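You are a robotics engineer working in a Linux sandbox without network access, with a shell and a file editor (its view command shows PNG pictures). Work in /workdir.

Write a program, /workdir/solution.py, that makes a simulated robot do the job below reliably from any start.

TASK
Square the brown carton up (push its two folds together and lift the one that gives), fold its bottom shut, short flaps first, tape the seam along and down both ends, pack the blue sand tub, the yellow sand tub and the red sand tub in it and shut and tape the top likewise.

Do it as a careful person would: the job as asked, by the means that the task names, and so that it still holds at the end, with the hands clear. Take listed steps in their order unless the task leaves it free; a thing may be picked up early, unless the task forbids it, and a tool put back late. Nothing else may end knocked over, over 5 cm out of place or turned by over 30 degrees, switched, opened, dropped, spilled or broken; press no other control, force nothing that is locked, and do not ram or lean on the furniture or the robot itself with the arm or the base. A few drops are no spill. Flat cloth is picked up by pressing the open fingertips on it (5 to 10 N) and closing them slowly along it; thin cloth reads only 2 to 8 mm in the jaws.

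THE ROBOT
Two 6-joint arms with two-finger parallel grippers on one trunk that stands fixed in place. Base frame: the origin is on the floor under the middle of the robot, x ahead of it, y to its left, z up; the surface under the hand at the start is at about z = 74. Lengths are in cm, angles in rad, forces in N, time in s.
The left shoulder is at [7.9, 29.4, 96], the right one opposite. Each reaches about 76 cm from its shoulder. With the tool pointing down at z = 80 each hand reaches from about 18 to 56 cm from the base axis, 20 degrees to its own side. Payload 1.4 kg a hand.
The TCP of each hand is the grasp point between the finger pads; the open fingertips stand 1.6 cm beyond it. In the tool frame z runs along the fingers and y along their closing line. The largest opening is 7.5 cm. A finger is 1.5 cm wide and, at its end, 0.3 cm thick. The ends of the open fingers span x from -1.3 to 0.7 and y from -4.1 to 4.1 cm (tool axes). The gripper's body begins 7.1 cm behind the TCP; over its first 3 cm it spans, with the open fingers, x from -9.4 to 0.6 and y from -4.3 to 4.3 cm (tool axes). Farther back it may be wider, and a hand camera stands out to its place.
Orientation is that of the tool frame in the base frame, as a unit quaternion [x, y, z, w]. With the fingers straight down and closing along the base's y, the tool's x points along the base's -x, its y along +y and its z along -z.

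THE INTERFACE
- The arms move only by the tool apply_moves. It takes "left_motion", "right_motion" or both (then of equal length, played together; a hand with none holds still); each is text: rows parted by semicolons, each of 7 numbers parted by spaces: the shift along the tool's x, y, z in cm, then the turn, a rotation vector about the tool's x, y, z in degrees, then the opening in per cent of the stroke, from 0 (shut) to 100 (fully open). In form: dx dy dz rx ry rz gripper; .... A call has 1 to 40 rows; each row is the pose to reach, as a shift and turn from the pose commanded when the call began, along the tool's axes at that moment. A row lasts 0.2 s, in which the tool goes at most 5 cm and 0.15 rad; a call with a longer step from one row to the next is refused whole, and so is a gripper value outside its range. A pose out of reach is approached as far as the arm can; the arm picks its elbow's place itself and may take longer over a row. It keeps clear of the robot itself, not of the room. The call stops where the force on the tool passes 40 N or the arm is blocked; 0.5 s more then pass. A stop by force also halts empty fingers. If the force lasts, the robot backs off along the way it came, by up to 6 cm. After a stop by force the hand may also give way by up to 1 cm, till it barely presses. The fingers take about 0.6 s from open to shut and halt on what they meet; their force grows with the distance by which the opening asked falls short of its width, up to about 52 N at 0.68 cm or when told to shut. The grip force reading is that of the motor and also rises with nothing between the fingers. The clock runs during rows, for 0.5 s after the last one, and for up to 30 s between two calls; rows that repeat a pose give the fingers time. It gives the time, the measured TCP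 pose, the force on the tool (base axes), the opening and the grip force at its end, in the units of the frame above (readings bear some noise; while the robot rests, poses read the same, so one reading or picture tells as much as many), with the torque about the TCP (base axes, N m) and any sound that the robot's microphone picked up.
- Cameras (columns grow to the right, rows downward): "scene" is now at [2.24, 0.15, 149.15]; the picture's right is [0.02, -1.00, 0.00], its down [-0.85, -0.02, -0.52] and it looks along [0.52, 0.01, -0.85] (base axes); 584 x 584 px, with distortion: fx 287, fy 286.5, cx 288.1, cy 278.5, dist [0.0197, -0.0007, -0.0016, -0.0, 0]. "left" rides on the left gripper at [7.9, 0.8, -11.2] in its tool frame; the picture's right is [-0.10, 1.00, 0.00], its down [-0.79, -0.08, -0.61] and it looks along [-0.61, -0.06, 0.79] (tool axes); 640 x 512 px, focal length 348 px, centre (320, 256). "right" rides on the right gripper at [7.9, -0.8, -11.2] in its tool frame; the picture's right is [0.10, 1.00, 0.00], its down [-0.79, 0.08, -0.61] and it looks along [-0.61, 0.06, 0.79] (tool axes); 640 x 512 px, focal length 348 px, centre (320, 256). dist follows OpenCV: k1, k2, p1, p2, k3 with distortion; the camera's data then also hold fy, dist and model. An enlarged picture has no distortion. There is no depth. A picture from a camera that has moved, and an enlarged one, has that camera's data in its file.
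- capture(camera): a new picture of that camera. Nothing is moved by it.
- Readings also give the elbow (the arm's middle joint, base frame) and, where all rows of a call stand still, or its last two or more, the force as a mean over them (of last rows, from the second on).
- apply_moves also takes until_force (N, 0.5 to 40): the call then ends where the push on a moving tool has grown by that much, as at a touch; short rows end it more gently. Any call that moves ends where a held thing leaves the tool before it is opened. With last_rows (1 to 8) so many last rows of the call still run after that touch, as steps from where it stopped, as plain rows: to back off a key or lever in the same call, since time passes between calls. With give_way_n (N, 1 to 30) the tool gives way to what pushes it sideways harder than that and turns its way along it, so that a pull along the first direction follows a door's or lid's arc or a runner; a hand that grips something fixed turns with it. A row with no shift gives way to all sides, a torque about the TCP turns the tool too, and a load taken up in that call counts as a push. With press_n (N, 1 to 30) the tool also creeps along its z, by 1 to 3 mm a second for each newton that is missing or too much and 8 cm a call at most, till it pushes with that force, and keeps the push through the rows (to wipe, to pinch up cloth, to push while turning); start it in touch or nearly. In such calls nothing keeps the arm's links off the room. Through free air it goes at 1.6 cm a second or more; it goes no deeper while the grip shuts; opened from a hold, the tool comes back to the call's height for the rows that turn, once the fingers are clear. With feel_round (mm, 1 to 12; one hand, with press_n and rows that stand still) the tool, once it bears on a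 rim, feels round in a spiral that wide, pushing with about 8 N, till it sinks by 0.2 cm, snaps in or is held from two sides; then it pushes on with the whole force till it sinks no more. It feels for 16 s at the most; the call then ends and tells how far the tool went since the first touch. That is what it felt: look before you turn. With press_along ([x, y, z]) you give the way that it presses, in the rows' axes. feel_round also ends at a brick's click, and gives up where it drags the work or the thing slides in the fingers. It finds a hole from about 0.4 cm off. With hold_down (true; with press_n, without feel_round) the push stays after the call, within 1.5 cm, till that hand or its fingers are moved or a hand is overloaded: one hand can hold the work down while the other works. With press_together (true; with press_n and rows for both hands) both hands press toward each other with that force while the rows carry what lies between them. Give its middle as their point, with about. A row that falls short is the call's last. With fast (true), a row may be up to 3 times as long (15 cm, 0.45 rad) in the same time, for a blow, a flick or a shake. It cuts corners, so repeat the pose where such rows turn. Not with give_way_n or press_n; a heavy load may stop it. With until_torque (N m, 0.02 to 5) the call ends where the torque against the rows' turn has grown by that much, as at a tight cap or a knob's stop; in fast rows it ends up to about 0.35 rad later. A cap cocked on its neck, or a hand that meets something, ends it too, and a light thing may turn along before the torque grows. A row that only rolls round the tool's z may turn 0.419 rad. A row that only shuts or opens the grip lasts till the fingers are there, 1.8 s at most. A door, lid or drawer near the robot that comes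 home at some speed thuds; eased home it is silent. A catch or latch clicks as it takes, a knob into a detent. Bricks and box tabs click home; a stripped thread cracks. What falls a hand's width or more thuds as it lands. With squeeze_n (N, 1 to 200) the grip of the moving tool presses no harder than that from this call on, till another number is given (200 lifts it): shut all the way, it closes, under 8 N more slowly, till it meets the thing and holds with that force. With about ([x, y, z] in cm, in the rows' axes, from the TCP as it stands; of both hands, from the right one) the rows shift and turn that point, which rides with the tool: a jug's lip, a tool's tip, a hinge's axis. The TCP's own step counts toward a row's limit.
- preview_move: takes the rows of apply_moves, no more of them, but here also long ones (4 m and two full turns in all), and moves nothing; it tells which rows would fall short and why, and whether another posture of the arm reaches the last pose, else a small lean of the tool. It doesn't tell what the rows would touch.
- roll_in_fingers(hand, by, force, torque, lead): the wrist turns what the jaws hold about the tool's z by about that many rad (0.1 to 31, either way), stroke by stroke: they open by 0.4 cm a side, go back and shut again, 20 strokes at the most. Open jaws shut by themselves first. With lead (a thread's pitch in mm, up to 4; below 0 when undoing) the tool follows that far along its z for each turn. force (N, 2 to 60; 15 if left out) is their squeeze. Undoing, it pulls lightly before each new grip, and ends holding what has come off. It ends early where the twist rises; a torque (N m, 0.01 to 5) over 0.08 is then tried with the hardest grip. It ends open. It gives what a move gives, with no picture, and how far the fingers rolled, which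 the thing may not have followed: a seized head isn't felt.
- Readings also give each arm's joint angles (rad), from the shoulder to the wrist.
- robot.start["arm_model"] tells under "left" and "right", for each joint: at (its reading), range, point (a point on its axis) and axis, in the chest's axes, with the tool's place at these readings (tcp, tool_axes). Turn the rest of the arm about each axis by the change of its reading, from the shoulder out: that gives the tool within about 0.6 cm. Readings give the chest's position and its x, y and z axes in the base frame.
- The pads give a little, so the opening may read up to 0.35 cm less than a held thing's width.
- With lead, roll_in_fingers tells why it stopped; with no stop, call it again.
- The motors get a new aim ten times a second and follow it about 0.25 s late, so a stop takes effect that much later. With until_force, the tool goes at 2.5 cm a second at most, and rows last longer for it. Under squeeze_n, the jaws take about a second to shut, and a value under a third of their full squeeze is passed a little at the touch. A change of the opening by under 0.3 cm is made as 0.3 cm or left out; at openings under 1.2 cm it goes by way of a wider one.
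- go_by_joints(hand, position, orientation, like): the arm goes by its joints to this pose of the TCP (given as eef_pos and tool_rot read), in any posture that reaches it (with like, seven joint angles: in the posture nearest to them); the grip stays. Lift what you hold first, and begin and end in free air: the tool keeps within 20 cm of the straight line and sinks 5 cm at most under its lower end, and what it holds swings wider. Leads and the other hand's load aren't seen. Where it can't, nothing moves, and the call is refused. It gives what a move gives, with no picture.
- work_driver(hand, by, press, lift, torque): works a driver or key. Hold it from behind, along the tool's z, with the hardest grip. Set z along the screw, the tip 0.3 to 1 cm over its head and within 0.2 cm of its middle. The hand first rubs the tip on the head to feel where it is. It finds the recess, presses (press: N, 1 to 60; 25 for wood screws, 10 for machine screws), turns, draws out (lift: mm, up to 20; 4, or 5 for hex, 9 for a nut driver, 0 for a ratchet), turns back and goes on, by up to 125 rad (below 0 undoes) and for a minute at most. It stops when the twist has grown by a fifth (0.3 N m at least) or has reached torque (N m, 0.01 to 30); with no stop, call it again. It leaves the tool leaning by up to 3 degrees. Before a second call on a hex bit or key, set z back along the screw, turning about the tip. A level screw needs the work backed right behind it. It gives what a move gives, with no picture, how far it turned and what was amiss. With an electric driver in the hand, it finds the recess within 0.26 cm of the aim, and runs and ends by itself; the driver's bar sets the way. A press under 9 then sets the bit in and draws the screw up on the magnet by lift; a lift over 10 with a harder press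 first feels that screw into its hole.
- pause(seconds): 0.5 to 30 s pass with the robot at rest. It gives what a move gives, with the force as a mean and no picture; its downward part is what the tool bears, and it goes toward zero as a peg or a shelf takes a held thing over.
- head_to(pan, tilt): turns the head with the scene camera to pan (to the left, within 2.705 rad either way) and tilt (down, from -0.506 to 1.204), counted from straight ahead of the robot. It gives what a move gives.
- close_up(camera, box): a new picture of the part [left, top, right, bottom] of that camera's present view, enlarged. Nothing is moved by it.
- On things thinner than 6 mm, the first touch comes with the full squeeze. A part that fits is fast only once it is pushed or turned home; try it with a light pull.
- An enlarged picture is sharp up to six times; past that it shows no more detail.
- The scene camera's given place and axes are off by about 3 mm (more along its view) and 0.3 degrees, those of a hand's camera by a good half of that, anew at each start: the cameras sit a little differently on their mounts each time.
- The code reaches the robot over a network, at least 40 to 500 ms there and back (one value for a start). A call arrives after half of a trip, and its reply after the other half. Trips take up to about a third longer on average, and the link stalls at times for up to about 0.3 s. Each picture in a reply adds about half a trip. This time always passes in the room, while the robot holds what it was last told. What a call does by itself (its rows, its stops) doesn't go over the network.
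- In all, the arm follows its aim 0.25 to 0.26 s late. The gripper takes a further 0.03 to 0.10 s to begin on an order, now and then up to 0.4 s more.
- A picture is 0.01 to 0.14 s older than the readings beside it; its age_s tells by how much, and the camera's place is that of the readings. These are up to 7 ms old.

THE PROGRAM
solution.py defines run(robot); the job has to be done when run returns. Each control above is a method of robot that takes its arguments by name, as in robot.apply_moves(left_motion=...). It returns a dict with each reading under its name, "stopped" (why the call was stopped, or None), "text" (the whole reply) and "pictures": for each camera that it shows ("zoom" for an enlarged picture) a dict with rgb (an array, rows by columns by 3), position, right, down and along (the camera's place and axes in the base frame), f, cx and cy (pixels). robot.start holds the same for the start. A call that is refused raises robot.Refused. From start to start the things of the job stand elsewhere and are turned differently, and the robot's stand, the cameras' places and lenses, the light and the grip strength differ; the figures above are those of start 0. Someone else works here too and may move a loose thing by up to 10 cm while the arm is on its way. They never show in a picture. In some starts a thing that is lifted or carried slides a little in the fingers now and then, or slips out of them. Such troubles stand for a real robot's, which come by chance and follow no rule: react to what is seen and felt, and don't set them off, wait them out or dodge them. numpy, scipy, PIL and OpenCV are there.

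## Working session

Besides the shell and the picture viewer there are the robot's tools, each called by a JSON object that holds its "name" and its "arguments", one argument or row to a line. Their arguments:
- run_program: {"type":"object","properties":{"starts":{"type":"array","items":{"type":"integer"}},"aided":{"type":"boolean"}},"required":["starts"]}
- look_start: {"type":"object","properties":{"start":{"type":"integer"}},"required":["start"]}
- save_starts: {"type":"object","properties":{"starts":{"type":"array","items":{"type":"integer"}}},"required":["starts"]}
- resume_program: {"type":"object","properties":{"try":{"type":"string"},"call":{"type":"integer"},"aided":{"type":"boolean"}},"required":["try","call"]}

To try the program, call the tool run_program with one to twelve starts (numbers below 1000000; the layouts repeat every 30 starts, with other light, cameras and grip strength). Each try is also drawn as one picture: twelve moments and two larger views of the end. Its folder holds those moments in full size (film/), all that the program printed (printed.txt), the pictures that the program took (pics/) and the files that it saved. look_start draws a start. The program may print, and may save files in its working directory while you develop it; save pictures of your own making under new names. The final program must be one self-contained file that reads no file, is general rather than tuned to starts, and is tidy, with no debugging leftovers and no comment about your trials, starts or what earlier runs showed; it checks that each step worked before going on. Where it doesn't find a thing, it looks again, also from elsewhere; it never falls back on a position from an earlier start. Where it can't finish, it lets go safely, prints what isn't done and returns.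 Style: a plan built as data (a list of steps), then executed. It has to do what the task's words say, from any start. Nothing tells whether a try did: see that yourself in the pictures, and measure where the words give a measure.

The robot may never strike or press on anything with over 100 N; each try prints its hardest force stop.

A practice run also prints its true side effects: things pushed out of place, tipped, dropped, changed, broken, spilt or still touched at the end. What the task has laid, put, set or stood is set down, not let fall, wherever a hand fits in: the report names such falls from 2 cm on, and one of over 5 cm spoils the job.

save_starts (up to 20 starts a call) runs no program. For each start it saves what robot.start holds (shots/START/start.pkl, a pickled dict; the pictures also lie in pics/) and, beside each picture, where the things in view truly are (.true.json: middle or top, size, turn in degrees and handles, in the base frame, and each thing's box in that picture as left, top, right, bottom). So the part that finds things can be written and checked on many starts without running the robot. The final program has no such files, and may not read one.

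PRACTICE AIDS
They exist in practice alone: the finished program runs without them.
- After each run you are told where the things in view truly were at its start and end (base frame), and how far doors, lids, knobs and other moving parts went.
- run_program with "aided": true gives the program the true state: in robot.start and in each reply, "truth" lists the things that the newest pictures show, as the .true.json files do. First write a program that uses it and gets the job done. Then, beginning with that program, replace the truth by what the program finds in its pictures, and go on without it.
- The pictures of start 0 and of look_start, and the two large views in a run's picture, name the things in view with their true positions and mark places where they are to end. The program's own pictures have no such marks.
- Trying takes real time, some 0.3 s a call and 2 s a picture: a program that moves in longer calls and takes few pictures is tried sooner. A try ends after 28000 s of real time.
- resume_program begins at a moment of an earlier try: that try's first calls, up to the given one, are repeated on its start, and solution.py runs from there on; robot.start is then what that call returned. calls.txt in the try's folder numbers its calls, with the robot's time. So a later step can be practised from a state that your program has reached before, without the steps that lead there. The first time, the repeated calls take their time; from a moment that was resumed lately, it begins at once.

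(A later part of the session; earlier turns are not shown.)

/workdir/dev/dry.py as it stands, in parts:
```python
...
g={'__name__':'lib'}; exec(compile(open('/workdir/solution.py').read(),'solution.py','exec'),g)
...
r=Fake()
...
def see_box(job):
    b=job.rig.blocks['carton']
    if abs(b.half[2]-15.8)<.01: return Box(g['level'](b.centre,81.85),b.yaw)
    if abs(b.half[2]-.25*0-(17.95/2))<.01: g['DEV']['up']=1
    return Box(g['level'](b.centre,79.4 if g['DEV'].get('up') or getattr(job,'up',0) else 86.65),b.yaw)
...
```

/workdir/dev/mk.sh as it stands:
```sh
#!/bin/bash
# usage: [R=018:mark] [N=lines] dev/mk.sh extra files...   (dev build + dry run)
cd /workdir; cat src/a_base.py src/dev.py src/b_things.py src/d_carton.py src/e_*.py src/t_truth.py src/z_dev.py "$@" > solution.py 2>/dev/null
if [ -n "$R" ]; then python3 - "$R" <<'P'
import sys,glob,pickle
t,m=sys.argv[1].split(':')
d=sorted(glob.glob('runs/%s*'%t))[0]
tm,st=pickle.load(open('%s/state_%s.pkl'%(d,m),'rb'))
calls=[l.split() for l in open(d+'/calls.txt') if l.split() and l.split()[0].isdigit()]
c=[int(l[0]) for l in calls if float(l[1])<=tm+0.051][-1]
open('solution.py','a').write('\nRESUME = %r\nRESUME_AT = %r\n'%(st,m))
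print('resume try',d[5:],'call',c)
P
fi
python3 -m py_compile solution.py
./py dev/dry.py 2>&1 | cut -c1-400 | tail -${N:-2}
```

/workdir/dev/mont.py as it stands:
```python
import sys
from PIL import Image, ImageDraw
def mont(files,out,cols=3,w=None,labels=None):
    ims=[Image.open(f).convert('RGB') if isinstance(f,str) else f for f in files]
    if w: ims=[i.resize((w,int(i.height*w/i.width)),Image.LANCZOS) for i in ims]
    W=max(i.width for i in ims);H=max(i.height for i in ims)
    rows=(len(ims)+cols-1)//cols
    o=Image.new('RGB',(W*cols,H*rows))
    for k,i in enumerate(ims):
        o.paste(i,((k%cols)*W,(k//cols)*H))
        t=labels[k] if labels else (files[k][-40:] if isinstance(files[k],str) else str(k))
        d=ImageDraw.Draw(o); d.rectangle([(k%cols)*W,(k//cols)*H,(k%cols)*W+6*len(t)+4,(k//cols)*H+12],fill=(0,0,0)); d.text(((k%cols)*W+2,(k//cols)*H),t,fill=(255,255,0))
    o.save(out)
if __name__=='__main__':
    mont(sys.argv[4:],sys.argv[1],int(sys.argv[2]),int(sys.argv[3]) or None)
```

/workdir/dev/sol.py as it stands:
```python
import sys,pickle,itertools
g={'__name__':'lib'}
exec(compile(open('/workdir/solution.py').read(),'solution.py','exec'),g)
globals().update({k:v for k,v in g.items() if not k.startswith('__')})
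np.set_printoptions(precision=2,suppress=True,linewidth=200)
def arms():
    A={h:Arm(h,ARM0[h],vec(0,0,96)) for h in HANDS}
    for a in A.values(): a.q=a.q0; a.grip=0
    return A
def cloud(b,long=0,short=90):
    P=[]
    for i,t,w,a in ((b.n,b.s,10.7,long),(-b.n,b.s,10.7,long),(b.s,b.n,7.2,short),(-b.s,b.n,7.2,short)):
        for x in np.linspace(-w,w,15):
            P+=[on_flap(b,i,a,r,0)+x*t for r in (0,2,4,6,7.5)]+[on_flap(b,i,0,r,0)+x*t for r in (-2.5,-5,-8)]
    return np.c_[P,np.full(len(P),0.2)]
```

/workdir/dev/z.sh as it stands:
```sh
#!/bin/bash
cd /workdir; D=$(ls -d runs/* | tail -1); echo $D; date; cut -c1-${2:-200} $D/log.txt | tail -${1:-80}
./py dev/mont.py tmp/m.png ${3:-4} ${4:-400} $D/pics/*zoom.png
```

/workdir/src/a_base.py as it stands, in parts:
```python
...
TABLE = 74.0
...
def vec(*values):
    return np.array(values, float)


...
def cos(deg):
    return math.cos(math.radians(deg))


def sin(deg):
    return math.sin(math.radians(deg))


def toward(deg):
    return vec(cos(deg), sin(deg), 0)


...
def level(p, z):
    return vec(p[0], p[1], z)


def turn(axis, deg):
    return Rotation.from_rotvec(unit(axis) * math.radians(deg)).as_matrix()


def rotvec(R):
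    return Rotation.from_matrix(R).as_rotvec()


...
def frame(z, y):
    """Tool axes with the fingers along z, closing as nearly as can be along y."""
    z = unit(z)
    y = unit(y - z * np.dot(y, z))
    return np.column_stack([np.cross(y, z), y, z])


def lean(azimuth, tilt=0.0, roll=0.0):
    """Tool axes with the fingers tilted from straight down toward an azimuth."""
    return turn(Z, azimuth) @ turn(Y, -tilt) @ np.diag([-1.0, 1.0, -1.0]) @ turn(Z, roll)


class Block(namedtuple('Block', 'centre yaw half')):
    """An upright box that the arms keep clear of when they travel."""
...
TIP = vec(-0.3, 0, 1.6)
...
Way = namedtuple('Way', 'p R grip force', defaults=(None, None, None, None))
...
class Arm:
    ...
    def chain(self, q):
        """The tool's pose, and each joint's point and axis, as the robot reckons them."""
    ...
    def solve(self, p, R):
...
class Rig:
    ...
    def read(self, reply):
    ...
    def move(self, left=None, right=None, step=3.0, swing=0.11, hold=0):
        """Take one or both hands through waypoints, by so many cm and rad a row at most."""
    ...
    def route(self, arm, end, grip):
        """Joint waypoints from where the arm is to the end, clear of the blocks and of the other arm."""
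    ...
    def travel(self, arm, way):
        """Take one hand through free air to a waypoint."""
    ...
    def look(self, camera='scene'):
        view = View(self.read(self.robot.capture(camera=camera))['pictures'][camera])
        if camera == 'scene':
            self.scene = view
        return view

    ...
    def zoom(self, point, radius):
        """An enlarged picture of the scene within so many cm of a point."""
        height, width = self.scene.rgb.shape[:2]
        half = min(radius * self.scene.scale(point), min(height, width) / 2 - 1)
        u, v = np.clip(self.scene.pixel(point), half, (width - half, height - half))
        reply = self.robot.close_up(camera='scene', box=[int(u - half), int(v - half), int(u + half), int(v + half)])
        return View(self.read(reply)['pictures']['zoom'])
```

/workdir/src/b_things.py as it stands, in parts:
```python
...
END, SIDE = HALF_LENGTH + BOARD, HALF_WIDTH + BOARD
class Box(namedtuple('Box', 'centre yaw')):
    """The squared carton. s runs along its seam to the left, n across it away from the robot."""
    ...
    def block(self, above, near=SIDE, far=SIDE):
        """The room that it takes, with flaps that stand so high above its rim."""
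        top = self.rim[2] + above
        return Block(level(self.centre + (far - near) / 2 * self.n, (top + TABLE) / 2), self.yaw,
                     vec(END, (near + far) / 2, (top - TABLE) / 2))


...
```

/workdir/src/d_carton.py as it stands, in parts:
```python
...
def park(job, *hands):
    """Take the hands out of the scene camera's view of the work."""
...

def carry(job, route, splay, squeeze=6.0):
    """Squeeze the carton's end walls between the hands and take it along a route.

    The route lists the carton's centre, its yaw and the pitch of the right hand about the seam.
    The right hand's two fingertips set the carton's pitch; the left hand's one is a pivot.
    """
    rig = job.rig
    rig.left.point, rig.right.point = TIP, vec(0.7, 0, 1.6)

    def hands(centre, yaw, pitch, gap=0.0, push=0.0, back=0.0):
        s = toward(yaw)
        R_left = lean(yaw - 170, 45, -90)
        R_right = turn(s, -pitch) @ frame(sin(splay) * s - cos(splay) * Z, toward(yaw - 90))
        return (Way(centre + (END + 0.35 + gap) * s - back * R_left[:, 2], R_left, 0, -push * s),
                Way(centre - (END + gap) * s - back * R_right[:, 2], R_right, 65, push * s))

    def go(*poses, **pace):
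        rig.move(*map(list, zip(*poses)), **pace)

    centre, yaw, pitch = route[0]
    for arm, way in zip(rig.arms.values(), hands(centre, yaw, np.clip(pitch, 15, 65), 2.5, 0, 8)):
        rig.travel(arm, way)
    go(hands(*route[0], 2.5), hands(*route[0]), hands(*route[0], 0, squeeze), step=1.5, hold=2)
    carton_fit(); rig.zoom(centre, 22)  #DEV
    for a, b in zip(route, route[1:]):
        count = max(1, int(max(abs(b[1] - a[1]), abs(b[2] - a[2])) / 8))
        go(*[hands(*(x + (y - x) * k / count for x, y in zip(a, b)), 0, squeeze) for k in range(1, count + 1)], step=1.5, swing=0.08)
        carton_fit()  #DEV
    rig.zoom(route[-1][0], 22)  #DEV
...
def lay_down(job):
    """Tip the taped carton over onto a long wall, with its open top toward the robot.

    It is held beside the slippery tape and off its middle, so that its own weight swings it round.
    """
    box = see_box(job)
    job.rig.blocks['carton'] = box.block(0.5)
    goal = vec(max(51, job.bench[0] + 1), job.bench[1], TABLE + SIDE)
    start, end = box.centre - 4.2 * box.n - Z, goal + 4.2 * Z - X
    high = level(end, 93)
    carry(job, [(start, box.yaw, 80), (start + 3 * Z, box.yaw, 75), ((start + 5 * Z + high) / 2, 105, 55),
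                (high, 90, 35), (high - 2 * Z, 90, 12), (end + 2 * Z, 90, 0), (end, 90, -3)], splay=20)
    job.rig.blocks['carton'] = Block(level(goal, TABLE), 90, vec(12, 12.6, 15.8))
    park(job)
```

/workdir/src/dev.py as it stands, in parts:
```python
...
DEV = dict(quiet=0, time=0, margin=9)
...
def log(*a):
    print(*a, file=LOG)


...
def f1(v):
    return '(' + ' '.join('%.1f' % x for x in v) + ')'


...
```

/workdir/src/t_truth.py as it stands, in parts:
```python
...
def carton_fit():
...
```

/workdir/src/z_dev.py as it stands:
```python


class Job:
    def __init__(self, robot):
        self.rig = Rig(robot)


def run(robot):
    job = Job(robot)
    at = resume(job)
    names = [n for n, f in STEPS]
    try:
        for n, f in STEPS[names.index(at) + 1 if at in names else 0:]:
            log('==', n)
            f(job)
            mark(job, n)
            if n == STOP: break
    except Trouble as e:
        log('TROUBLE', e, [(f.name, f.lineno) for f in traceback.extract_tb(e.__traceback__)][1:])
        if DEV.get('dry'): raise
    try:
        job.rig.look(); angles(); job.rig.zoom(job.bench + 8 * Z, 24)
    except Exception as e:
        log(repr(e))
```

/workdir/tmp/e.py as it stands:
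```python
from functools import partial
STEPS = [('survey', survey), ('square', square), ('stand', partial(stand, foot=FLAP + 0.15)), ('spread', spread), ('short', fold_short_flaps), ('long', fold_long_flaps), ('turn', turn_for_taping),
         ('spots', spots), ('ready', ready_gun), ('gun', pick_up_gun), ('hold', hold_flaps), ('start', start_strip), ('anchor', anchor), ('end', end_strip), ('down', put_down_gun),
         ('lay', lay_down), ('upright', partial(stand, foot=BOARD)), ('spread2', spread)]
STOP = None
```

View /workdir/tmp/m.png

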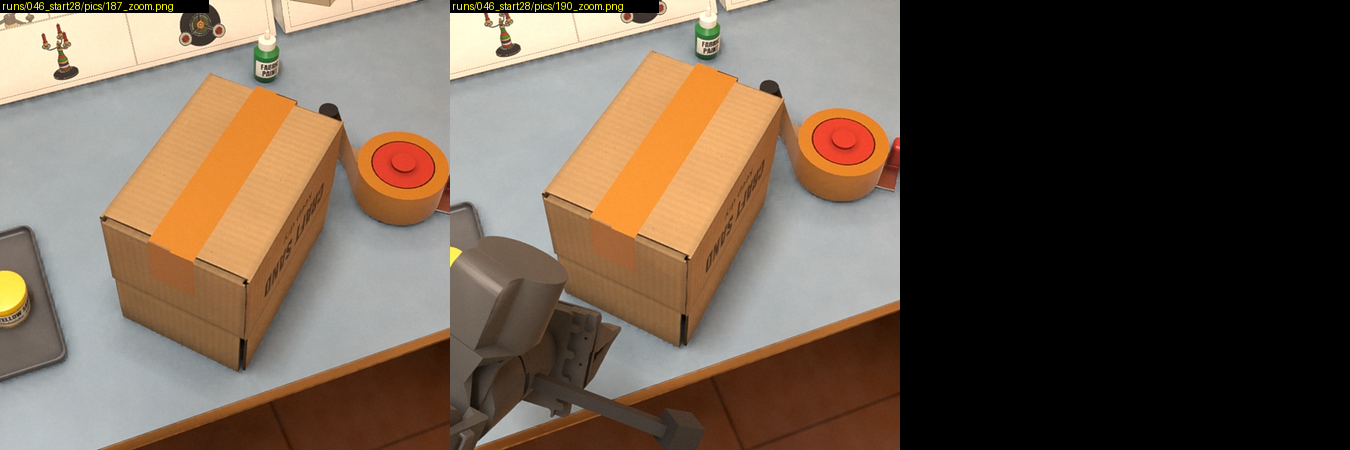

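```bash
cd /workdir && python3 - <<'E'
s=open('src/d_carton.py').read()
s=s.replace("R_right, 65, push * s)","R_right, 50, push * s)").replace("np.clip(pitch, 15, 65)","max(pitch, 15)")
s=s.replace("""[(start, box.yaw, 80), (start + 3 * Z, box.yaw, 75), ((start + 5 * Z + high) / 2, 105, 55),
                (high, 90, 35), (high - 2 * Z, 90, 12), (end + 2 * Z, 90, 0), (end, 90, -3)]""","""[(start, box.yaw, 62), (start + 3 * Z, box.yaw - 10, 60), ((start + 5 * Z + high) / 2, 100, 45),
                (high, 90, 25), (high - 2 * Z, 90, 5), (end + 2 * Z, 90, -3), (end, 90, -5)]""")
open('src/d_carton.py','w').write(s)
s=open('dev/dry.py').read()
s=s.replace("    if abs(b.half[2]-15.8)<.01: return","    if os.environ.get('BOX') and not g['DEV'].get('boxed'):\n        g['DEV']['boxed']=1; v=[float(x) for x in os.environ['BOX'].split(',')]; return Box(vec(*v[:3]),v[3])\n    if abs(b.half[2]-15.8)<.01: return")
open('dev/dry.py','w').write(s)
E
BOX=49.4,-20.5,86.6,132 R=043:down N=60 dev/mk.sh tmp/e.py | grep -v '^t'; for b in 51,-23,86.6,136 48,-26,86.6,128 47,-15,86.6,134; do BOX=$b ./py dev/dry.py | grep -v '^t' | sed -n 2,3p; done
```

```text
resume try 043_start28 call 144
== lay
   margin 0.01 ('r', [-0.58, 1.28, 0.54, 1.52, 0.45, -0.04], '(52.4 -41.7 89.7)')
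== upright
   margin 0.14 
== spread2
   arms gap 2.7 7/2
   margin 0.38 
DRY OK arms gap 2.7 time 89 cpu 1.1
UNREACHABLE travel right [ 55.4 -42.3  89.1] [-0.57  1.5   0.1   1.54  0.47 -0.16] -0.235
TROUBLE the right hand cannot reach its place [('lay_down', 765), ('carry', 729), ('travel', 375)]
UNREACHABLE travel right [ 49.7 -45.7  89.1] [-0.71  1.51  0.07  1.54  0.47 -0.16] -0.154
TROUBLE the right hand cannot reach its place [('lay_down', 765), ('carry', 729), ('travel', 375)]
   margin 0.16 
== upright
```

{"name": "resume_program", "arguments": {
  "try": "043_start28",
  "call": 144,
  "aided": true
}}

```text
start 28: the program ran to its end; ended at 484 s after 6 calls; force stops 0; side effects: none; picture: runs/047_start28/film.png
truly, at the start (base frame, cm): brown carton middle [51.5, -16.0, 74.2], turned -90.0 degrees; blue sand tub middle [49.5, 13.7, 76.5], turned -109.0 degrees; brown carton inside top [47.0, -16.0, 81.8], turned -90.0 degrees; yellow sand tub middle [52.3, 4.3, 76.5], turned -71.0 degrees; red sand tub middle [58.5, 12.0, 76.5], turned -102.0 degrees; brown carton left bottom flap middle [43.0, -12.5, 74.8], turned to 0.0 degrees (shut 90.0, open 0.0); brown carton front bottom flap middle [42.6, -16.0, 74.2], turned to 0.0 degrees (shut 90.0, open 0.0); brown carton back bottom flap middle [42.6, -31.0, 75.1], turned to 0.0 degrees (shut 90.0, open 0.0); brown carton left wall middle [51.5, -12.5, 74.8], turned to 2.0 degrees (shut 90.0, open 0.0); brown carton back wall middle [51.5, -31.0, 75.1], turned to 178.0 degrees (shut 90.0, open 0.0); brown carton left top flap middle [60.0, -12.5, 74.8], turned to 0.0 degrees (shut 90.0, open 0.0); brown carton front top flap middle [60.4, -16.0, 74.2], turned to 0.0 degrees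 (shut 90.0, open 0.0); folded yellow t-shirt middle [51.8, 35.8, 77.1], turned -89.0 degrees; folded yellow t-shirt middle [52.9, 35.1, 75.0], turned -91.0 degrees; brown carton back top flap middle [60.4, -31.0, 75.1], turned to 0.0 degrees (shut 90.0, open 0.0); order tray middle [53.5, 9.0, 74.6], turned -90.0 degrees
truly, at the end (base frame, cm): brown carton middle [43.6, -25.6, 86.6], turned -48.0 degrees; blue sand tub middle [49.5, 13.7, 76.5], turned -109.0 degrees; brown carton inside top [49.3, -20.4, 91.1], turned -48.0 degrees; yellow sand tub middle [52.3, 4.3, 76.5], turned -71.0 degrees; red sand tub middle [58.5, 12.0, 76.5], turned -102.0 degrees; brown carton left wall middle [41.9, -12.3, 86.6], turned to 88.9 degrees (shut 90.0, open 0.0); brown carton left bottom flap middle [44.4, -15.1, 91.3], turned to 90.0 degrees (shut 90.0, open 0.0); brown carton left top flap middle [41.9, -12.3, 78.2], turned to -0.0 degrees (shut 90.0, open 0.0); brown carton front bottom flap middle [46.5, -23.0, 91.7], turned to 90.3 degrees (shut 90.0, open 0.0); brown carton back bottom flap middle [52.3, -18.0, 91.7], turned to 90.3 degrees (shut 90.0, open 0.0); brown carton back wall middle [55.2, -15.4, 86.6], turned to 91.1 degrees (shut 90.0, open 0.0); brown carton front top flap middle [43.7, -25.6, 77.8], turned to 1.1 degrees (shut 90.0, open 0.0); brown carton right bottom flap middle [54.4, -25.9, 91.3], turned to 90.8 degrees (shut 90.0, open 0.0); brown carton right wall middle [57.0, -28.8, 86.6], turned to 88.9 degrees (shut 90.0, open 0.0); order tray middle [53.5, 9.0, 74.6], turned -90.0 degrees; brown carton right top flap middle [56.9, -28.8, 78.2], turned to -0.0 degrees (shut 90.0, open 0.0)
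truly, parts that move: brown carton left bottom flap turns from 90 (shut) to 0 (open) degrees: 0 at the start, 0 to 90 on the way, 90 at the end; brown carton front bottom flap turns from 90 (shut) to 0 (open) degrees: 0 at the start, 0 to 90.3 on the way, 90.3 at the end; brown carton back bottom flap turns from 90 (shut) to 0 (open) degrees: 0 at the start, 0 to 90.3 on the way, 90.3 at the end; brown carton left wall turns from 90 (shut) to 0 (open) degrees: 2 at the start, 2 to 88.9 on the way, 88.9 at the end; brown carton back wall turns from 90 (shut) to 0 (open) degrees: 178 at the start, 91.1 to 178 on the way, 91.1 at the end; brown carton left top flap turns from 90 (shut) to 0 (open) degrees: 0 at the start, 0 to 0 on the way, -0 at the end; brown carton front top flap turns from 90 (shut) to 0 (open) degrees: 0 at the start, 0 to 1.1 on the way, 1.1 at the end; brown carton back top flap turns from 90 (shut) to 0 (open) degrees: 0 at the start, 0 to 0.1 on the way, 0.1 at the end
```

```bash
cd /workdir && dev/z.sh 80 200 3 450 | uniq
```

```text
runs/047_start28
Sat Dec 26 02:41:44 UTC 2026
== lay
   CARTON (49.4 -20.5 86.6) yaw 132 roll -0 pitch -180 a 89 cost 0.02 7
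   ANG fbf=90 ftf=1 lbf=90 lw=89 rbf=91 rw=89 [43.6, -25.6, 86.6] -48.0 90
t483 l (32.3 -9.4 91.3) e(-0.0 -0.0 0.1) w0.0 
UNREACHABLE travel right [ 52.6 -40.1  89.1] [-0.57  1.32  0.46  1.54  0.45 -0.04] -0.028
TROUBLE the right hand cannot reach its place [('lay_down', 765), ('carry', 729), ('travel', 375)]
   ANG Bbf=90 Btf=0 Bw=91 fbf=90 ftf=1 lbf=90 ltf=-0 lw=89 rbf=91 rw=89 [43.6, -25.6, 86.6] -48.0 90
```

View /workdir/tmp/m.png

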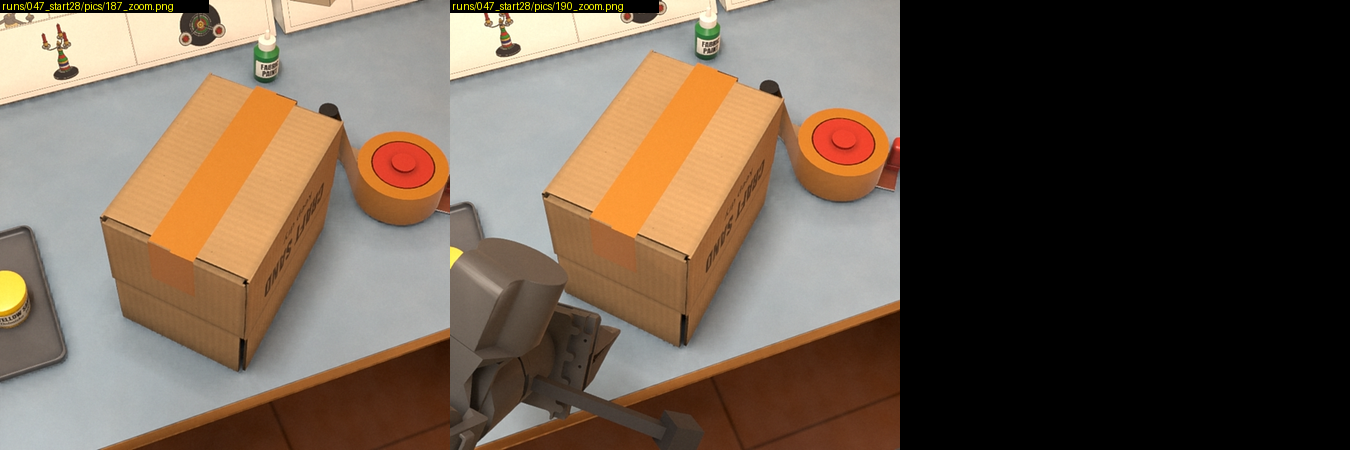

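```bash
cd /workdir && cat > tmp/s.py <<'E'
from sol import *
A=arms(); L,Rr=A['left'],A['right']
def m(c,yaw,pitch,splay,gap=0,back=0,up=0):
    s=toward(yaw); R=turn(s,-pitch)@frame(sin(splay)*s-cos(splay)*Z,toward(yaw-90))
    Rr.q=Rr.q0
    q,mm=Rr.solve(c-4.2*toward(yaw-90)-(END+gap)*s-back*R[:,2]+up*Z-R@vec(.7,0,1.6),R); return mm
C=[(48,-20.5),(52,-20.5),(48,-26.5),(52,-23.25),(48,-16.1)]
for splay in (6,10,14):
  for pitch in (45,55,62,70,78):
    print(splay,pitch,[ '%.2f'%min(m(vec(*c,z),yaw,pitch,splay,*gb) for c in C for gb in ((0,0),(2,0),(2,6))) for z in (85.6,79.4) for yaw in (136,131,90)])
for splay in (6,10,14,20):
  print(splay,[[ '%.2f'%min(m(vec(x+4.2,y,z),90,p,splay,*gb) for y in (-16,-23.5) for gb in ((0,0),(2,0))) for p,z in ((-5,86),(5,91),(25,93))] for x in (47,50)])
E
./py tmp/s.py
```

```text
6 45 ['0.30', '0.49', '0.44', '0.51', '0.68', '0.31']
6 55 ['0.42', '0.58', '0.23', '0.57', '0.58', '0.14']
6 62 ['0.45', '0.46', '0.10', '0.45', '0.46', '0.07']
6 70 ['0.31', '0.32', '-0.01', '0.31', '0.32', '-0.38']
6 78 ['0.17', '0.18', '-0.40', '0.17', '0.18', '-0.88']
10 45 ['-0.03', '0.30', '0.47', '0.20', '0.50', '0.36']
10 55 ['0.15', '0.42', '0.27', '0.34', '0.57', '0.19']
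10 62 ['0.18', '0.45', '0.15', '0.35', '0.45', '0.12']
10 70 ['0.15', '0.31', '0.05', '0.29', '0.31', '-0.24']
10 78 ['-0.05', '0.17', '-0.32', '0.02', '0.17', '-0.73']
14 45 ['-0.13', '-0.03', '0.51', '-0.10', '0.27', '0.41']
14 55 ['-0.20', '0.16', '0.32', '-0.19', '0.35', '0.25']
14 62 ['-0.23', '0.20', '0.20', '-0.06', '0.36', '0.18']
14 70 ['-0.22', '0.17', '0.11', '-0.10', '0.30', '-0.13']
14 78 ['-0.30', '-0.01', '-0.20', '-0.21', '0.08', '-0.56']
6 [['0.24', '0.34', '0.61'], ['0.12', '0.26', '0.60']]
10 [['0.22', '0.32', '0.64'], ['0.09', '0.24', '0.63']]
14 [['0.19', '0.29', '0.67'], ['0.06', '0.20', '0.66']]
20 [['0.14', '0.24', '0.67'], ['0.00', '0.15', '0.64']]
```

```bash
cd /workdir && python3 - <<'E'
s=open('src/d_carton.py').read()
a=s.index("def carry(job"); 
s=s[:a]+'''HOLD_OFFSET = 4.2


def carry(job, route, grip, squeeze=6.0):
    """Squeeze the carton's end walls between the hands and take it along a route.

    The route lists the middle between the hands, the yaw, and the pitch of the right hand about the seam.
    Shut fingers are a pivot; open ones twist the carton along.
    """
    rig = job.rig
    rig.left.point, rig.right.point = TIP, vec(0.7, 0, 1.6)

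    def hands(middle, yaw, pitch, gap=0.0, push=0.0, back=0.0):
        s = toward(yaw)
        R_left = lean(yaw - 170, 45, -90)
        R_right = turn(s, -pitch) @ frame(sin(9) * s - cos(9) * Z, toward(yaw - 90))
        return (Way(middle + (END + 0.35 + gap) * s - back * R_left[:, 2], R_left, 0, -push * s),
                Way(middle - (END + gap) * s - back * R_right[:, 2], R_right, grip, push * s))

    def go(*poses, **pace):
        rig.move(*map(list, zip(*poses)), **pace)

    def away(middle, yaw, pitch):
        return hands(middle, yaw, np.clip(pitch, 15, 45), 2.5, 0, 7)

    for arm, way in zip(rig.arms.values(), away(*route[0])):
        rig.travel(arm, way)
    go(hands(*route[0], 2.2), hands(*route[0]), hands(*route[0], 0, squeeze), step=1.5, hold=2)
    carton_fit(); rig.zoom(route[0][0], 22)  #DEV
    for a, b in zip(route, route[1:]):
        count = max(1, int(max(abs(b[1] - a[1]), abs(b[2] - a[2])) / 8))
        go(*[hands(*(x + (y - x) * k / count for x, y in zip(a, b)), 0, squeeze) for k in range(1, count + 1)], step=1.5, swing=0.08)
        carton_fit()  #DEV
    rig.zoom(route[-1][0], 22)  #DEV
    go(hands(*route[-1]), hands(*route[-1], 2.2), away(*route[-1]), step=2)


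TAPING_YAW = 131


def turn_for_taping(job):
    """Turn the carton so that the arms work on opposite sides of its seam."""
    box = see_box(job)
    job.rig.blocks['carton'] = box.block(5.5)
    goal = Box(level(job.taping, box.centre[2]), TAPING_YAW)
    start, end = (b.centre - HOLD_OFFSET * b.n + Z for b in (box, goal))
    carry(job, [(start, box.yaw, 35), (start + 0.7 * Z, box.yaw, 35), (end + 0.7 * Z, goal.yaw, 55), (end, goal.yaw, 55)], grip=0)
    job.rig.blocks['carton'] = goal.block(5.5)
    park(job)


def lay_down(job):
    """Tip the taped carton over onto a long wall, with its open top toward the robot.

    It is held beside the slippery tape and off its middle, so that its own weight helps it round.
    """
    box = see_box(job)
    job.rig.blocks['carton'] = box.block(0.5)
    goal = vec(max(51, job.bench[0] + 1), job.bench[1], TABLE + SIDE)
    start, end = box.centre - HOLD_OFFSET * box.n - Z, goal + HOLD_OFFSET * Z - X
    high = level(end - 4 * X, 93)
    carry(job, [(start, box.yaw, 62), (start + 4 * Z, box.yaw - 10, 55), (high, 90, 25), (high - Z - X, 90, 5),
                (end - 6 * X + 4 * Z, 90, -5), (end - 3 * X + 2.4 * Z, 90, -5), (end, 90, -2)], grip=50)
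    job.rig.blocks['carton'] = Block(level(goal, TABLE), 90, vec(12, 12.6, 15.8))
    park(job)
'''
open('src/d_carton.py','w').write(s)
E
BOX=49.4,-20.5,86.6,132 R=043:down N=60 dev/mk.sh tmp/e.py | grep -v '^t'; for b in 51,-23,86.6,136 48,-26,86.6,128 47,-15,86.6,134; do BOX=$b ./py dev/dry.py | grep -v '^t' | sed -n 2,3p; done
```

```text
resume try 043_start28 call 144
== lay
   margin 0.23 
== upright
   margin 0.14 
== spread2
   arms gap 2.7 7/2
   margin 0.38 
DRY OK arms gap 2.7 time 88 cpu 1.4
   margin 0.13 
== upright
   margin 0.25 
== upright
   margin 0.19 
== upright
```

{"name": "resume_program", "arguments": {
  "try": "043_start28",
  "call": 144,
  "aided": true
}}

```text
start 28: the program ran to its end; ended at 494 s after 10 calls; force stops 0; side effects: none; picture: runs/048_start28/film.png
truly, at the start (base frame, cm): brown carton middle [51.5, -16.0, 74.2], turned -90.0 degrees; blue sand tub middle [49.5, 13.7, 76.5], turned -109.0 degrees; brown carton inside top [47.0, -16.0, 81.8], turned -90.0 degrees; yellow sand tub middle [52.3, 4.3, 76.5], turned -71.0 degrees; red sand tub middle [58.5, 12.0, 76.5], turned -102.0 degrees; brown carton left bottom flap middle [43.0, -12.5, 74.8], turned to 0.0 degrees (shut 90.0, open 0.0); brown carton front bottom flap middle [42.6, -16.0, 74.2], turned to 0.0 degrees (shut 90.0, open 0.0); brown carton back bottom flap middle [42.6, -31.0, 75.1], turned to 0.0 degrees (shut 90.0, open 0.0); brown carton left wall middle [51.5, -12.5, 74.8], turned to 2.0 degrees (shut 90.0, open 0.0); brown carton back wall middle [51.5, -31.0, 75.1], turned to 178.0 degrees (shut 90.0, open 0.0); brown carton left top flap middle [60.0, -12.5, 74.8], turned to 0.0 degrees (shut 90.0, open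 0.0); brown carton front top flap middle [60.4, -16.0, 74.2], turned to 0.0 degrees (shut 90.0, open 0.0); folded yellow t-shirt middle [51.8, 35.8, 77.1], turned -89.0 degrees; folded yellow t-shirt middle [52.9, 35.1, 75.0], turned -91.0 degrees; brown carton back top flap middle [60.4, -31.0, 75.1], turned to 0.0 degrees (shut 90.0, open 0.0); order tray middle [53.5, 9.0, 74.6], turned -90.0 degrees
truly, at the end (base frame, cm): brown carton middle [42.6, -25.7, 86.6], turned -51.0 degrees; brown carton inside top [48.6, -20.9, 91.1], turned -51.0 degrees; red sand tub middle [58.5, 12.0, 76.5], turned -102.0 degrees; brown carton left wall middle [41.7, -12.3, 86.6], turned to 88.9 degrees (shut 90.0, open 0.0); brown carton right wall middle [55.7, -29.7, 86.6], turned to 88.9 degrees (shut 90.0, open 0.0); brown carton left bottom flap middle [44.0, -15.3, 91.3], turned to 90.0 degrees (shut 90.0, open 0.0); brown carton right bottom flap middle [53.3, -26.7, 91.3], turned to 90.6 degrees (shut 90.0, open 0.0); brown carton left top flap middle [41.7, -12.3, 78.2], turned to -0.0 degrees (shut 90.0, open 0.0); brown carton front bottom flap middle [45.5, -23.3, 91.7], turned to 90.3 degrees (shut 90.0, open 0.0); brown carton right top flap middle [55.6, -29.7, 78.2], turned to -0.0 degrees (shut 90.0, open 0.0); brown carton back bottom flap middle [51.7, -18.7, 91.7], turned to 90.2 degrees (shut 90.0, open 0.0); brown carton back wall middle [54.7, -16.3, 86.6], turned to 91.1 degrees (shut 90.0, open 0.0); red tape gun middle [51.1, -47.5, 76.9], turned 52.0 degrees; brown carton front top flap middle [42.6, -25.6, 77.8], turned to 1.5 degrees (shut 90.0, open 0.0); green fabric paint middle [78.0, -37.0, 77.9], turned -90.0 degrees; order tray middle [53.5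, 9.0, 74.6], turned -90.0 degrees
truly, parts that move: brown carton left bottom flap turns from 90 (shut) to 0 (open) degrees: 0 at the start, 0 to 90 on the way, 90 at the end; brown carton front bottom flap turns from 90 (shut) to 0 (open) degrees: 0 at the start, 0 to 90.3 on the way, 90.3 at the end; brown carton back bottom flap turns from 90 (shut) to 0 (open) degrees: 0 at the start, 0 to 90.3 on the way, 90.2 at the end; brown carton left wall turns from 90 (shut) to 0 (open) degrees: 2 at the start, 2 to 88.9 on the way, 88.9 at the end; brown carton back wall turns from 90 (shut) to 0 (open) degrees: 178 at the start, 91.1 to 178 on the way, 91.1 at the end; brown carton left top flap turns from 90 (shut) to 0 (open) degrees: 0 at the start, 0 to 0 on the way, -0 at the end; brown carton front top flap turns from 90 (shut) to 0 (open) degrees: 0 at the start, 0 to 1.5 on the way, 1.5 at the end; brown carton back top flap turns from 90 (shut) to 0 (open) degrees: 0 at the start, 0 to 0.1 on the way, 0.1 at the end
```

```bash
cd /workdir && dev/z.sh 80 200 3 450 | uniq
```

```text
runs/048_start28
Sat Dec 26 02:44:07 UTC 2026
== lay
   CARTON (49.4 -20.5 86.6) yaw 132 roll -0 pitch -180 a 89 cost 0.02 7
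   ANG fbf=90 ftf=1 lbf=90 lw=89 rbf=91 rw=89 [43.6, -25.6, 86.6] -48.0 90
t483 l (32.8 -9.8 90.6) e(0.1 0.1 0.1) w0.0 
t487 r (52.8 -37.7 90.5) e(-0.1 -0.1 0.0) w3.8 
t490 l (38.4 -14.7 85.6) e(0.4 -0.4 0.5) F(4.0 -4.4 0.0) w0.0 r (54.0 -31.7 85.6) e(-0.2 0.2 -0.1) F(-4.0 4.4 0.0) w3.8 
   CARTON (49.5 -20.5 86.6) yaw 133 roll 0 pitch 180 a 89 cost 0.02 11
t493 l (40.1 -13.5 89.6) e(-0.9 -0.1 -1.2) F(3.2 -5.1 0.0) w0.0 r (52.4 -32.9 89.6) e(0.3 0.2 -0.4) F(-3.2 5.1 0.0) w3.8 stopped in row 4 (left hand): the arm was blocked; the commanded pose is now th
TROUBLE a move was stopped: stopped in row 4 (left hand): the arm was blocked; the commanded pose is now the measured one [('lay_down', 769), ('carry', 739), ('go', 728), ('move', 294), ('play', 335)]
   ANG Bbf=90 Btf=0 Bw=91 fbf=90 ftf=2 lbf=90 ltf=-0 lw=89 rbf=91 rw=89 [42.6, -25.7, 86.6] -51.0 90
```

View /workdir/tmp/m.png

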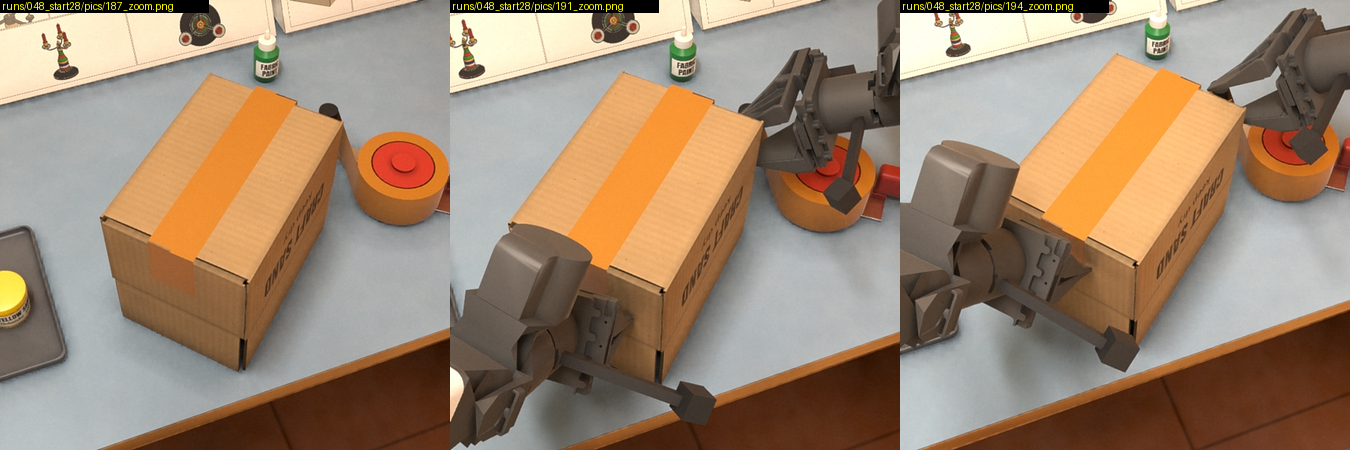

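```bash
cd /workdir && grep -H "blocked" runs/*/log.txt runs/*/printed.txt 2>/dev/null | grep -v TROUBLE | cut -c1-330 | head -30; tail -5 runs/048_start28/calls.txt
```

```text
runs/012_start28/log.txt:   !! stopped in row 4 (left hand): the arm was blocked (hand on something outside); the commanded pose is now the measured one ['stops so far: 1', 'stopped in row 4 (left hand): the arm was blocked (hand on something outside); the commanded pose is now the measured one']
runs/013_start28/log.txt:stopped in row 10 (left hand): the arm was blocked (hand on something outside); the commanded pose is now the measured one
runs/040_start28/log.txt:t200 l (43.6 -14.9 91.8) e(-4.0 -0.8 2.9) F(1.7 -0.0 -9.5) w0.0 r (46.5 -15.0 91.8) e(4.9 -2.1 3.8) F(-1.7 0.0 -9.5) w0.0 stopped in row 29 (right hand): the arm was blocked (hand on the other arm); the commanded pose is now the measured one stops so far: 1 stopped in row 29 (right hand): the arm was blo
runs/048_start28/log.txt:t493 l (40.1 -13.5 89.6) e(-0.9 -0.1 -1.2) F(3.2 -5.1 0.0) w0.0 r (52.4 -32.9 89.6) e(0.3 0.2 -0.4) F(-3.2 5.1 0.0) w3.8 stopped in row 4 (left hand): the arm was blocked; the commanded pose is now the measured one stops so far: 1 stopped in row 4 (left hand): the arm was blocked; the commanded pose is n
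150 490.4 s apply_moves
151 491.0 s close_up
152 493.2 s apply_moves
153 493.5 s capture
154 493.9 s close_up
```

```bash
cd /workdir && grep -B3 "blocked" runs/012_start28/log.txt runs/013_start28/log.txt | cut -c1-300 | head -20; cat > tmp/x.py <<'E'

def test(job):
    rig = job.rig
    box = see_box(job)
    rig.blocks['carton'] = box.block(0.5)
    rig.left.point, rig.right.point = TIP, vec(0.7, 0, 1.6)
    def hands(middle, yaw, pitch, gap=0.0, push=0.0, back=0.0):
        s = toward(yaw)
        R_left = lean(yaw - 170, 45, -90)
        R_right = turn(s, -pitch) @ frame(sin(9) * s - cos(9) * Z, toward(yaw - 90))
        return (Way(middle + (END + 0.35 + gap) * s - back * R_left[:, 2], R_left, 0, -push * s),
                Way(middle - (END + gap) * s - back * R_right[:, 2], R_right, 50, push * s))
    raw = rig.read
    def read(r):
        raw(r)
        if 'left_ft_force' in r:
            a = rig.left
            log('     F', f1(r['left_ft_force']), f1(r['right_ft_force']), 'q', np.round(a.q, 2), r['stopped'])
        return r
    rig.read = read
    def go(*poses, **pace):
        try: rig.move(*map(list, zip(*poses)), **pace)
        except Trouble as e: log('XX', e)
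        a = rig.left
        log('     lag', f1(a.command[0] - a.chain(a.q)[0]), f1(np.degrees(rotvec(a.command[1] @ a.chain(a.q)[1].T))))
        carton_fit()
    c = box.centre - HOLD_OFFSET * box.n - Z; y = box.yaw
    for arm, way in zip(rig.arms.values(), hands(c, y, 45, 2.5, 0, 7)):
        rig.travel(arm, way)
    go(hands(c, y, 62, 2.2), hands(c, y, 62), hands(c, y, 62, 0, 6), step=1.5, hold=2)
    for k in range(1, 5):
        go(hands(c + k * Z, y - 2.5 * k, 62 - 1.75 * k, 0, 6), step=1.5)
    go(hands(c, y, 62, 0, 6), step=0.7)
    go(hands(c + 4 * Z, y - 10, 55, 0, 6), step=0.7)
    go(hands(c, y, 62, 0, 6), step=0.7)
    go(hands(c + 4 * Z, y - 10, 55, 0, 6), step=1.5, swing=0.08)
STEPS = [('down', None), ('test', test)]
STOP = None
E
R=043:down N=1 dev/mk.sh tmp/x.py
```

```text
runs/012_start28/log.txt-   ANG Kbf=0 Ktf=0 Kw=178 fbf=0 ftf=0 lbf=0 ltf=0 lw=2 {'centre': [51.3, -15.2, 75.0], 'yaw': -90.0, 'tilt': 4}
runs/012_start28/log.txt-t18 l goal [50.8 -4.5 75.3] err [-0.   0.3  0.7] [ 1. -0.  0.] F [-3.  2. -1.] w 0.0
runs/012_start28/log.txt-t18 r goal [ 50.3 -38.2  80.4] err [ 0.4 -0.8 -0.2] [-3. -1. -1.] F [ 1. -1. -0.] w 7.5
runs/012_start28/log.txt:   !! stopped in row 4 (left hand): the arm was blocked (hand on something outside); the commanded pose is now the measured one ['stops so far: 1', 'stopped in row 4 (left hand): the arm was blocked (hand on something outside); the commanded pose is now the measured one']
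--
runs/013_start28/log.txt-chest axes: [[1.0, 0.0, 0.0], [0.0, 1.0, 0.0], [0.0, 0.0, 1.0]]
runs/013_start28/log.txt-head pan, tilt: [-0.398, 1.002]
runs/013_start28/log.txt-stops so far: 1
runs/013_start28/log.txt:stopped in row 10 (left hand): the arm was blocked (hand on something outside); the commanded pose is now the measured one
resume try 043_start28 call 144
DRY OK arms gap 17.4 time 23 cpu 0.3
```

{"name": "resume_program", "arguments": {
  "try": "043_start28",
  "call": 144,
  "aided": true
}}

```text
start 28: the program ran to its end; ended at 509 s after 16 calls; force stops 0; side effects: sand carton right is still touched; sand carton left is still touched; picture: runs/049_start28/film.png
truly, at the start (base frame, cm): brown carton middle [51.5, -16.0, 74.2], turned -90.0 degrees; blue sand tub middle [49.5, 13.7, 76.5], turned -109.0 degrees; brown carton inside top [47.0, -16.0, 81.8], turned -90.0 degrees; yellow sand tub middle [52.3, 4.3, 76.5], turned -71.0 degrees; red sand tub middle [58.5, 12.0, 76.5], turned -102.0 degrees; brown carton left bottom flap middle [43.0, -12.5, 74.8], turned to 0.0 degrees (shut 90.0, open 0.0); brown carton front bottom flap middle [42.6, -16.0, 74.2], turned to 0.0 degrees (shut 90.0, open 0.0); brown carton back bottom flap middle [42.6, -31.0, 75.1], turned to 0.0 degrees (shut 90.0, open 0.0); brown carton left wall middle [51.5, -12.5, 74.8], turned to 2.0 degrees (shut 90.0, open 0.0); brown carton back wall middle [51.5, -31.0, 75.1], turned to 178.0 degrees (shut 90.0, open 0.0); brown carton left top flap middle [60.0, -12.5, 74.8], turned to 0.0 degrees (shut 90.0, open 0.0); brown carton front top flap middle [60.4, -16.0, 74.2], turned to 0.0 degrees (shut 90.0, open 0.0); folded yellow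 t-shirt middle [51.8, 35.8, 77.1], turned -89.0 degrees; folded yellow t-shirt middle [52.9, 35.1, 75.0], turned -91.0 degrees; brown carton back top flap middle [60.4, -31.0, 75.1], turned to 0.0 degrees (shut 90.0, open 0.0); order tray middle [53.5, 9.0, 74.6], turned -90.0 degrees
truly, at the end (base frame, cm): brown carton middle [43.7, -24.8, 89.2], turned -53.0 degrees; brown carton inside top [50.3, -20.0, 92.6], turned -53.0 degrees; red sand tub middle [58.5, 12.0, 76.5], turned -102.0 degrees; brown carton left wall middle [43.1, -11.4, 88.8], turned to 88.9 degrees (shut 90.0, open 0.0); brown carton right wall middle [56.5, -29.2, 87.6], turned to 88.9 degrees (shut 90.0, open 0.0); brown carton left bottom flap middle [46.0, -14.3, 93.2], turned to 89.9 degrees (shut 90.0, open 0.0); brown carton right bottom flap middle [54.9, -26.0, 92.3], turned to 90.6 degrees (shut 90.0, open 0.0); brown carton left top flap middle [41.9, -11.7, 80.4], turned to -0.0 degrees (shut 90.0, open 0.0); brown carton right top flap middle [55.3, -29.6, 79.2], turned to -0.0 degrees (shut 90.0, open 0.0); brown carton front bottom flap middle [47.4, -22.3, 93.7], turned to 90.2 degrees (shut 90.0, open 0.0); brown carton back bottom flap middle [53.6, -17.9, 92.7], turned to 90.1 degrees (shut 90.0, open 0.0); brown carton front top flap middle [42.4, -25.1, 80.4], turned to 1.0 degrees (shut 90.0, open 0.0); brown carton back wall middle [55.9, -15.8, 87.1], turned to 91.1 degrees (shut 90.0, open 0.0); red tape gun middle [51.1, -47.5, 76.9], turned 52.0 degrees; green fabric paint middle [78.0, -37.0, 77.9], turned -90.0 degrees; order tray middle [53.5, 9.0, 74.6], turned -90.0 degrees
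truly, parts that move: brown carton left bottom flap turns from 90 (shut) to 0 (open) degrees: 0 at the start, 0 to 90 on the way, 89.9 at the end; brown carton front bottom flap turns from 90 (shut) to 0 (open) degrees: 0 at the start, 0 to 90.3 on the way, 90.2 at the end; brown carton back bottom flap turns from 90 (shut) to 0 (open) degrees: 0 at the start, 0 to 90.3 on the way, 90.1 at the end; brown carton left wall turns from 90 (shut) to 0 (open) degrees: 2 at the start, 2 to 88.9 on the way, 88.9 at the end; brown carton back wall turns from 90 (shut) to 0 (open) degrees: 178 at the start, 91.1 to 178 on the way, 91.1 at the end; brown carton left top flap turns from 90 (shut) to 0 (open) degrees: 0 at the start, 0 to 0 on the way, -0 at the end; brown carton front top flap turns from 90 (shut) to 0 (open) degrees: 0 at the start, 0 to 1.1 on the way, 1 at the end; brown carton back top flap turns from 90 (shut) to 0 (open) degrees: 0 at the start, 0 to 0.1 on the way, 0.1 at the end
```

```bash
cd /workdir && dev/z.sh 80 230 3 450 | uniq
```

```text
runs/049_start28
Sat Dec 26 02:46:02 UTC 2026
== test
   CARTON (49.4 -20.5 86.6) yaw 132 roll -0 pitch -180 a 89 cost 0.02 7
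   ANG fbf=90 ftf=1 lbf=90 lw=89 rbf=91 rw=89 [43.6, -25.6, 86.6] -48.0 90
     F (0.1 0.8 2.5) (-0.4 -0.9 0.9) q [ 1.04  0.16  2.16 -0.05  1.85  1.83] None
t483 l (32.8 -9.8 90.6) e(0.0 -0.0 0.2) w0.0 
     F (-0.2 1.1 1.7) (-4.6 2.5 -1.1) q [ 1.04  0.16  2.16 -0.05  1.85  1.83] None
t487 r (52.8 -37.7 90.5) e(-0.2 -0.1 0.0) w3.8 
     F (-4.5 5.5 1.0) (3.6 -3.6 0.1) q [ 0.98  0.5   1.92 -0.18  1.81  1.79] None
t490 l (38.4 -14.7 85.6) e(0.4 -0.3 0.5) F(4.0 -4.4 0.0) w0.0 r (54.0 -31.7 85.6) e(-0.2 0.2 -0.3) F(-4.0 4.4 0.0) w3.8 
     lag (1.4 -1.2 3.1) (-5.9 -3.7 1.4)
   CARTON (49.5 -20.5 86.6) yaw 133 roll 0 pitch 180 a 89 cost 0.02 11
     F (-1.3 0.1 -3.7) (6.5 -5.4 -2.1) q [ 0.95  0.49  1.92 -0.16  1.76  1.74] None
t492 l (38.8 -14.4 86.6) e(0.2 -0.3 -0.3) F(3.8 -4.6 0.0) w0.0 r (53.6 -32.1 86.6) e(-0.2 0.4 -0.1) F(-3.8 4.6 0.0) w3.8 
     lag (1.4 -1.3 3.9) (-6.4 -4.3 1.3)
   CARTON (49.5 -20.3 86.7) yaw 132 roll 0 pitch 180 a 89 cost 0.03 11
     F (-0.4 -0.8 0.1) (-0.2 0.3 -0.3) q [ 0.93  0.48  1.91 -0.11  1.71  1.69] stopped in row 1 (left hand): the arm was blocked; the commanded pose is now the measured one
t494 l (39.2 -14.1 87.6) e(-0.5 0.1 -1.2) F(3.6 -4.8 0.0) w0.0 r (53.2 -32.4 87.6) e(-0.0 0.1 -0.3) F(-3.6 4.8 0.0) w3.8 stopped in row 1 (left hand): the arm was blocked; the commanded pose is now the measured one stops so far: 1
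XX a move was stopped: stopped in row 1 (left hand): the arm was blocked; the commanded pose is now the measured one
     lag (0.0 0.0 0.0) (0.0 0.0 0.0)
   CARTON (49.6 -20.2 86.6) yaw 131 roll -0 pitch 180 a 89 cost 0.02 11
     F (-5.9 6.2 -2.5) (6.1 -5.2 -0.4) q [ 0.9   0.45  1.91 -0.12  1.66  1.63] None
t496 l (39.6 -13.8 88.6) e(0.0 -0.1 -0.3) F(3.4 -4.9 0.0) w0.0 r (52.8 -32.7 88.6) e(-0.2 0.8 0.3) F(-3.4 4.9 0.0) w3.8  stops so far: 1
     lag (1.4 -1.6 3.8) (-6.2 -3.7 0.9)
   CARTON (49.6 -20.0 87.3) yaw 129 roll 2 pitch -178 a 89 cost 0.03 11
     F (-3.7 6.4 -1.1) (9.0 -7.9 -1.4) q [ 0.87  0.43  1.88 -0.08  1.61  1.59] None
t497 l (40.1 -13.5 89.6) e(-0.1 -0.2 0.1) F(3.2 -5.1 0.0) w0.0 r (52.4 -32.9 89.6) e(-0.3 0.7 0.1) F(-3.2 5.1 0.0) w3.8  stops so far: 1
     lag (1.3 -1.5 3.3) (-6.0 -3.5 0.6)
   CARTON (49.6 -20.4 88.1) yaw 126 roll 3 pitch -172 a 89 cost 0.03 11
     F (-8.2 12.1 0.9) (2.0 -2.6 1.5) q [ 0.97  0.49  1.92 -0.18  1.81  1.78] None
t500 l (38.4 -14.7 85.6) e(0.6 -0.4 1.3) F(4.0 -4.4 0.0) w0.0 r (54.0 -31.7 85.6) e(-0.3 0.0 0.2) F(-4.0 4.4 0.0) w3.8  stops so far: 1
     lag (1.2 -1.2 2.3) (-5.8 -2.9 1.6)
   CARTON (49.7 -20.6 86.6) yaw 133 roll 0 pitch 180 a 89 cost 0.02 11
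     F (-4.5 5.8 -1.9) (3.4 -5.7 -4.5) q [ 0.87  0.43  1.88 -0.08  1.61  1.59] None
t502 l (40.1 -13.5 89.6) e(-0.1 -0.1 -0.1) F(3.2 -5.1 0.0) w0.0 r (52.4 -32.9 89.6) e(-0.6 0.6 0.0) F(-3.2 5.1 0.0) w3.8  stops so far: 1
     lag (1.3 -1.6 3.5) (-5.9 -3.8 0.8)
   CARTON (49.6 -20.3 88.0) yaw 126 roll 3 pitch -173 a 89 cost 0.04 11
     F (-6.6 10.0 1.0) (1.0 -2.5 0.3) q [ 0.98  0.49  1.93 -0.19  1.82  1.79] None
t505 l (38.4 -14.7 85.6) e(0.6 -0.4 1.3) F(4.0 -4.4 0.0) w0.0 r (54.0 -31.7 85.6) e(-0.2 0.1 0.1) F(-4.0 4.4 0.0) w3.8  stops so far: 1
     lag (1.3 -1.2 2.3) (-5.4 -2.7 1.3)
   CARTON (49.7 -20.6 86.6) yaw 133 roll -0 pitch 180 a 89 cost 0.01 11
     F (-6.2 8.0 -2.8) (8.4 -9.0 -1.9) q [ 0.88  0.43  1.87 -0.08  1.61  1.59] None
t507 l (40.1 -13.5 89.6) e(-0.1 -0.3 0.2) F(3.2 -5.1 0.0) w0.0 r (52.4 -32.9 89.6) e(-0.3 0.5 -0.0) F(-3.2 5.1 0.0) w3.8  stops so far: 1
     lag (1.4 -1.4 3.2) (-5.8 -3.6 0.5)
   CARTON (49.8 -20.3 88.1) yaw 127 roll 3 pitch -172 a 89 cost 0.04 11
MARK test 507.1
   ANG Bbf=90 Btf=0 Bw=91 fbf=90 ftf=1 lbf=90 ltf=-0 lw=89 rbf=91 rw=89 [43.7, -24.8, 89.2] -53.0 98
```

```bash
cd /workdir && cat > tmp/x.py <<'E'

def test2(job):
    rig = job.rig
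    for k in range(3):
        rig.look('left'); rig.look('right'); rig.look(); carton_fit()
        rig.move(left=Way(rig.left.goal() - 2 * Z), right=Way(rig.right.goal() - 2 * Z), step=0.7) if k < 2 else 0
STEPS = [('test', None), ('test2', test2)]
STOP = None
E
R=049:test N=1 dev/mk.sh tmp/x.py
```

```text
resume try 049_start28 call 158
DRY OK arms gap 19.9 time 2 cpu 0.0
```

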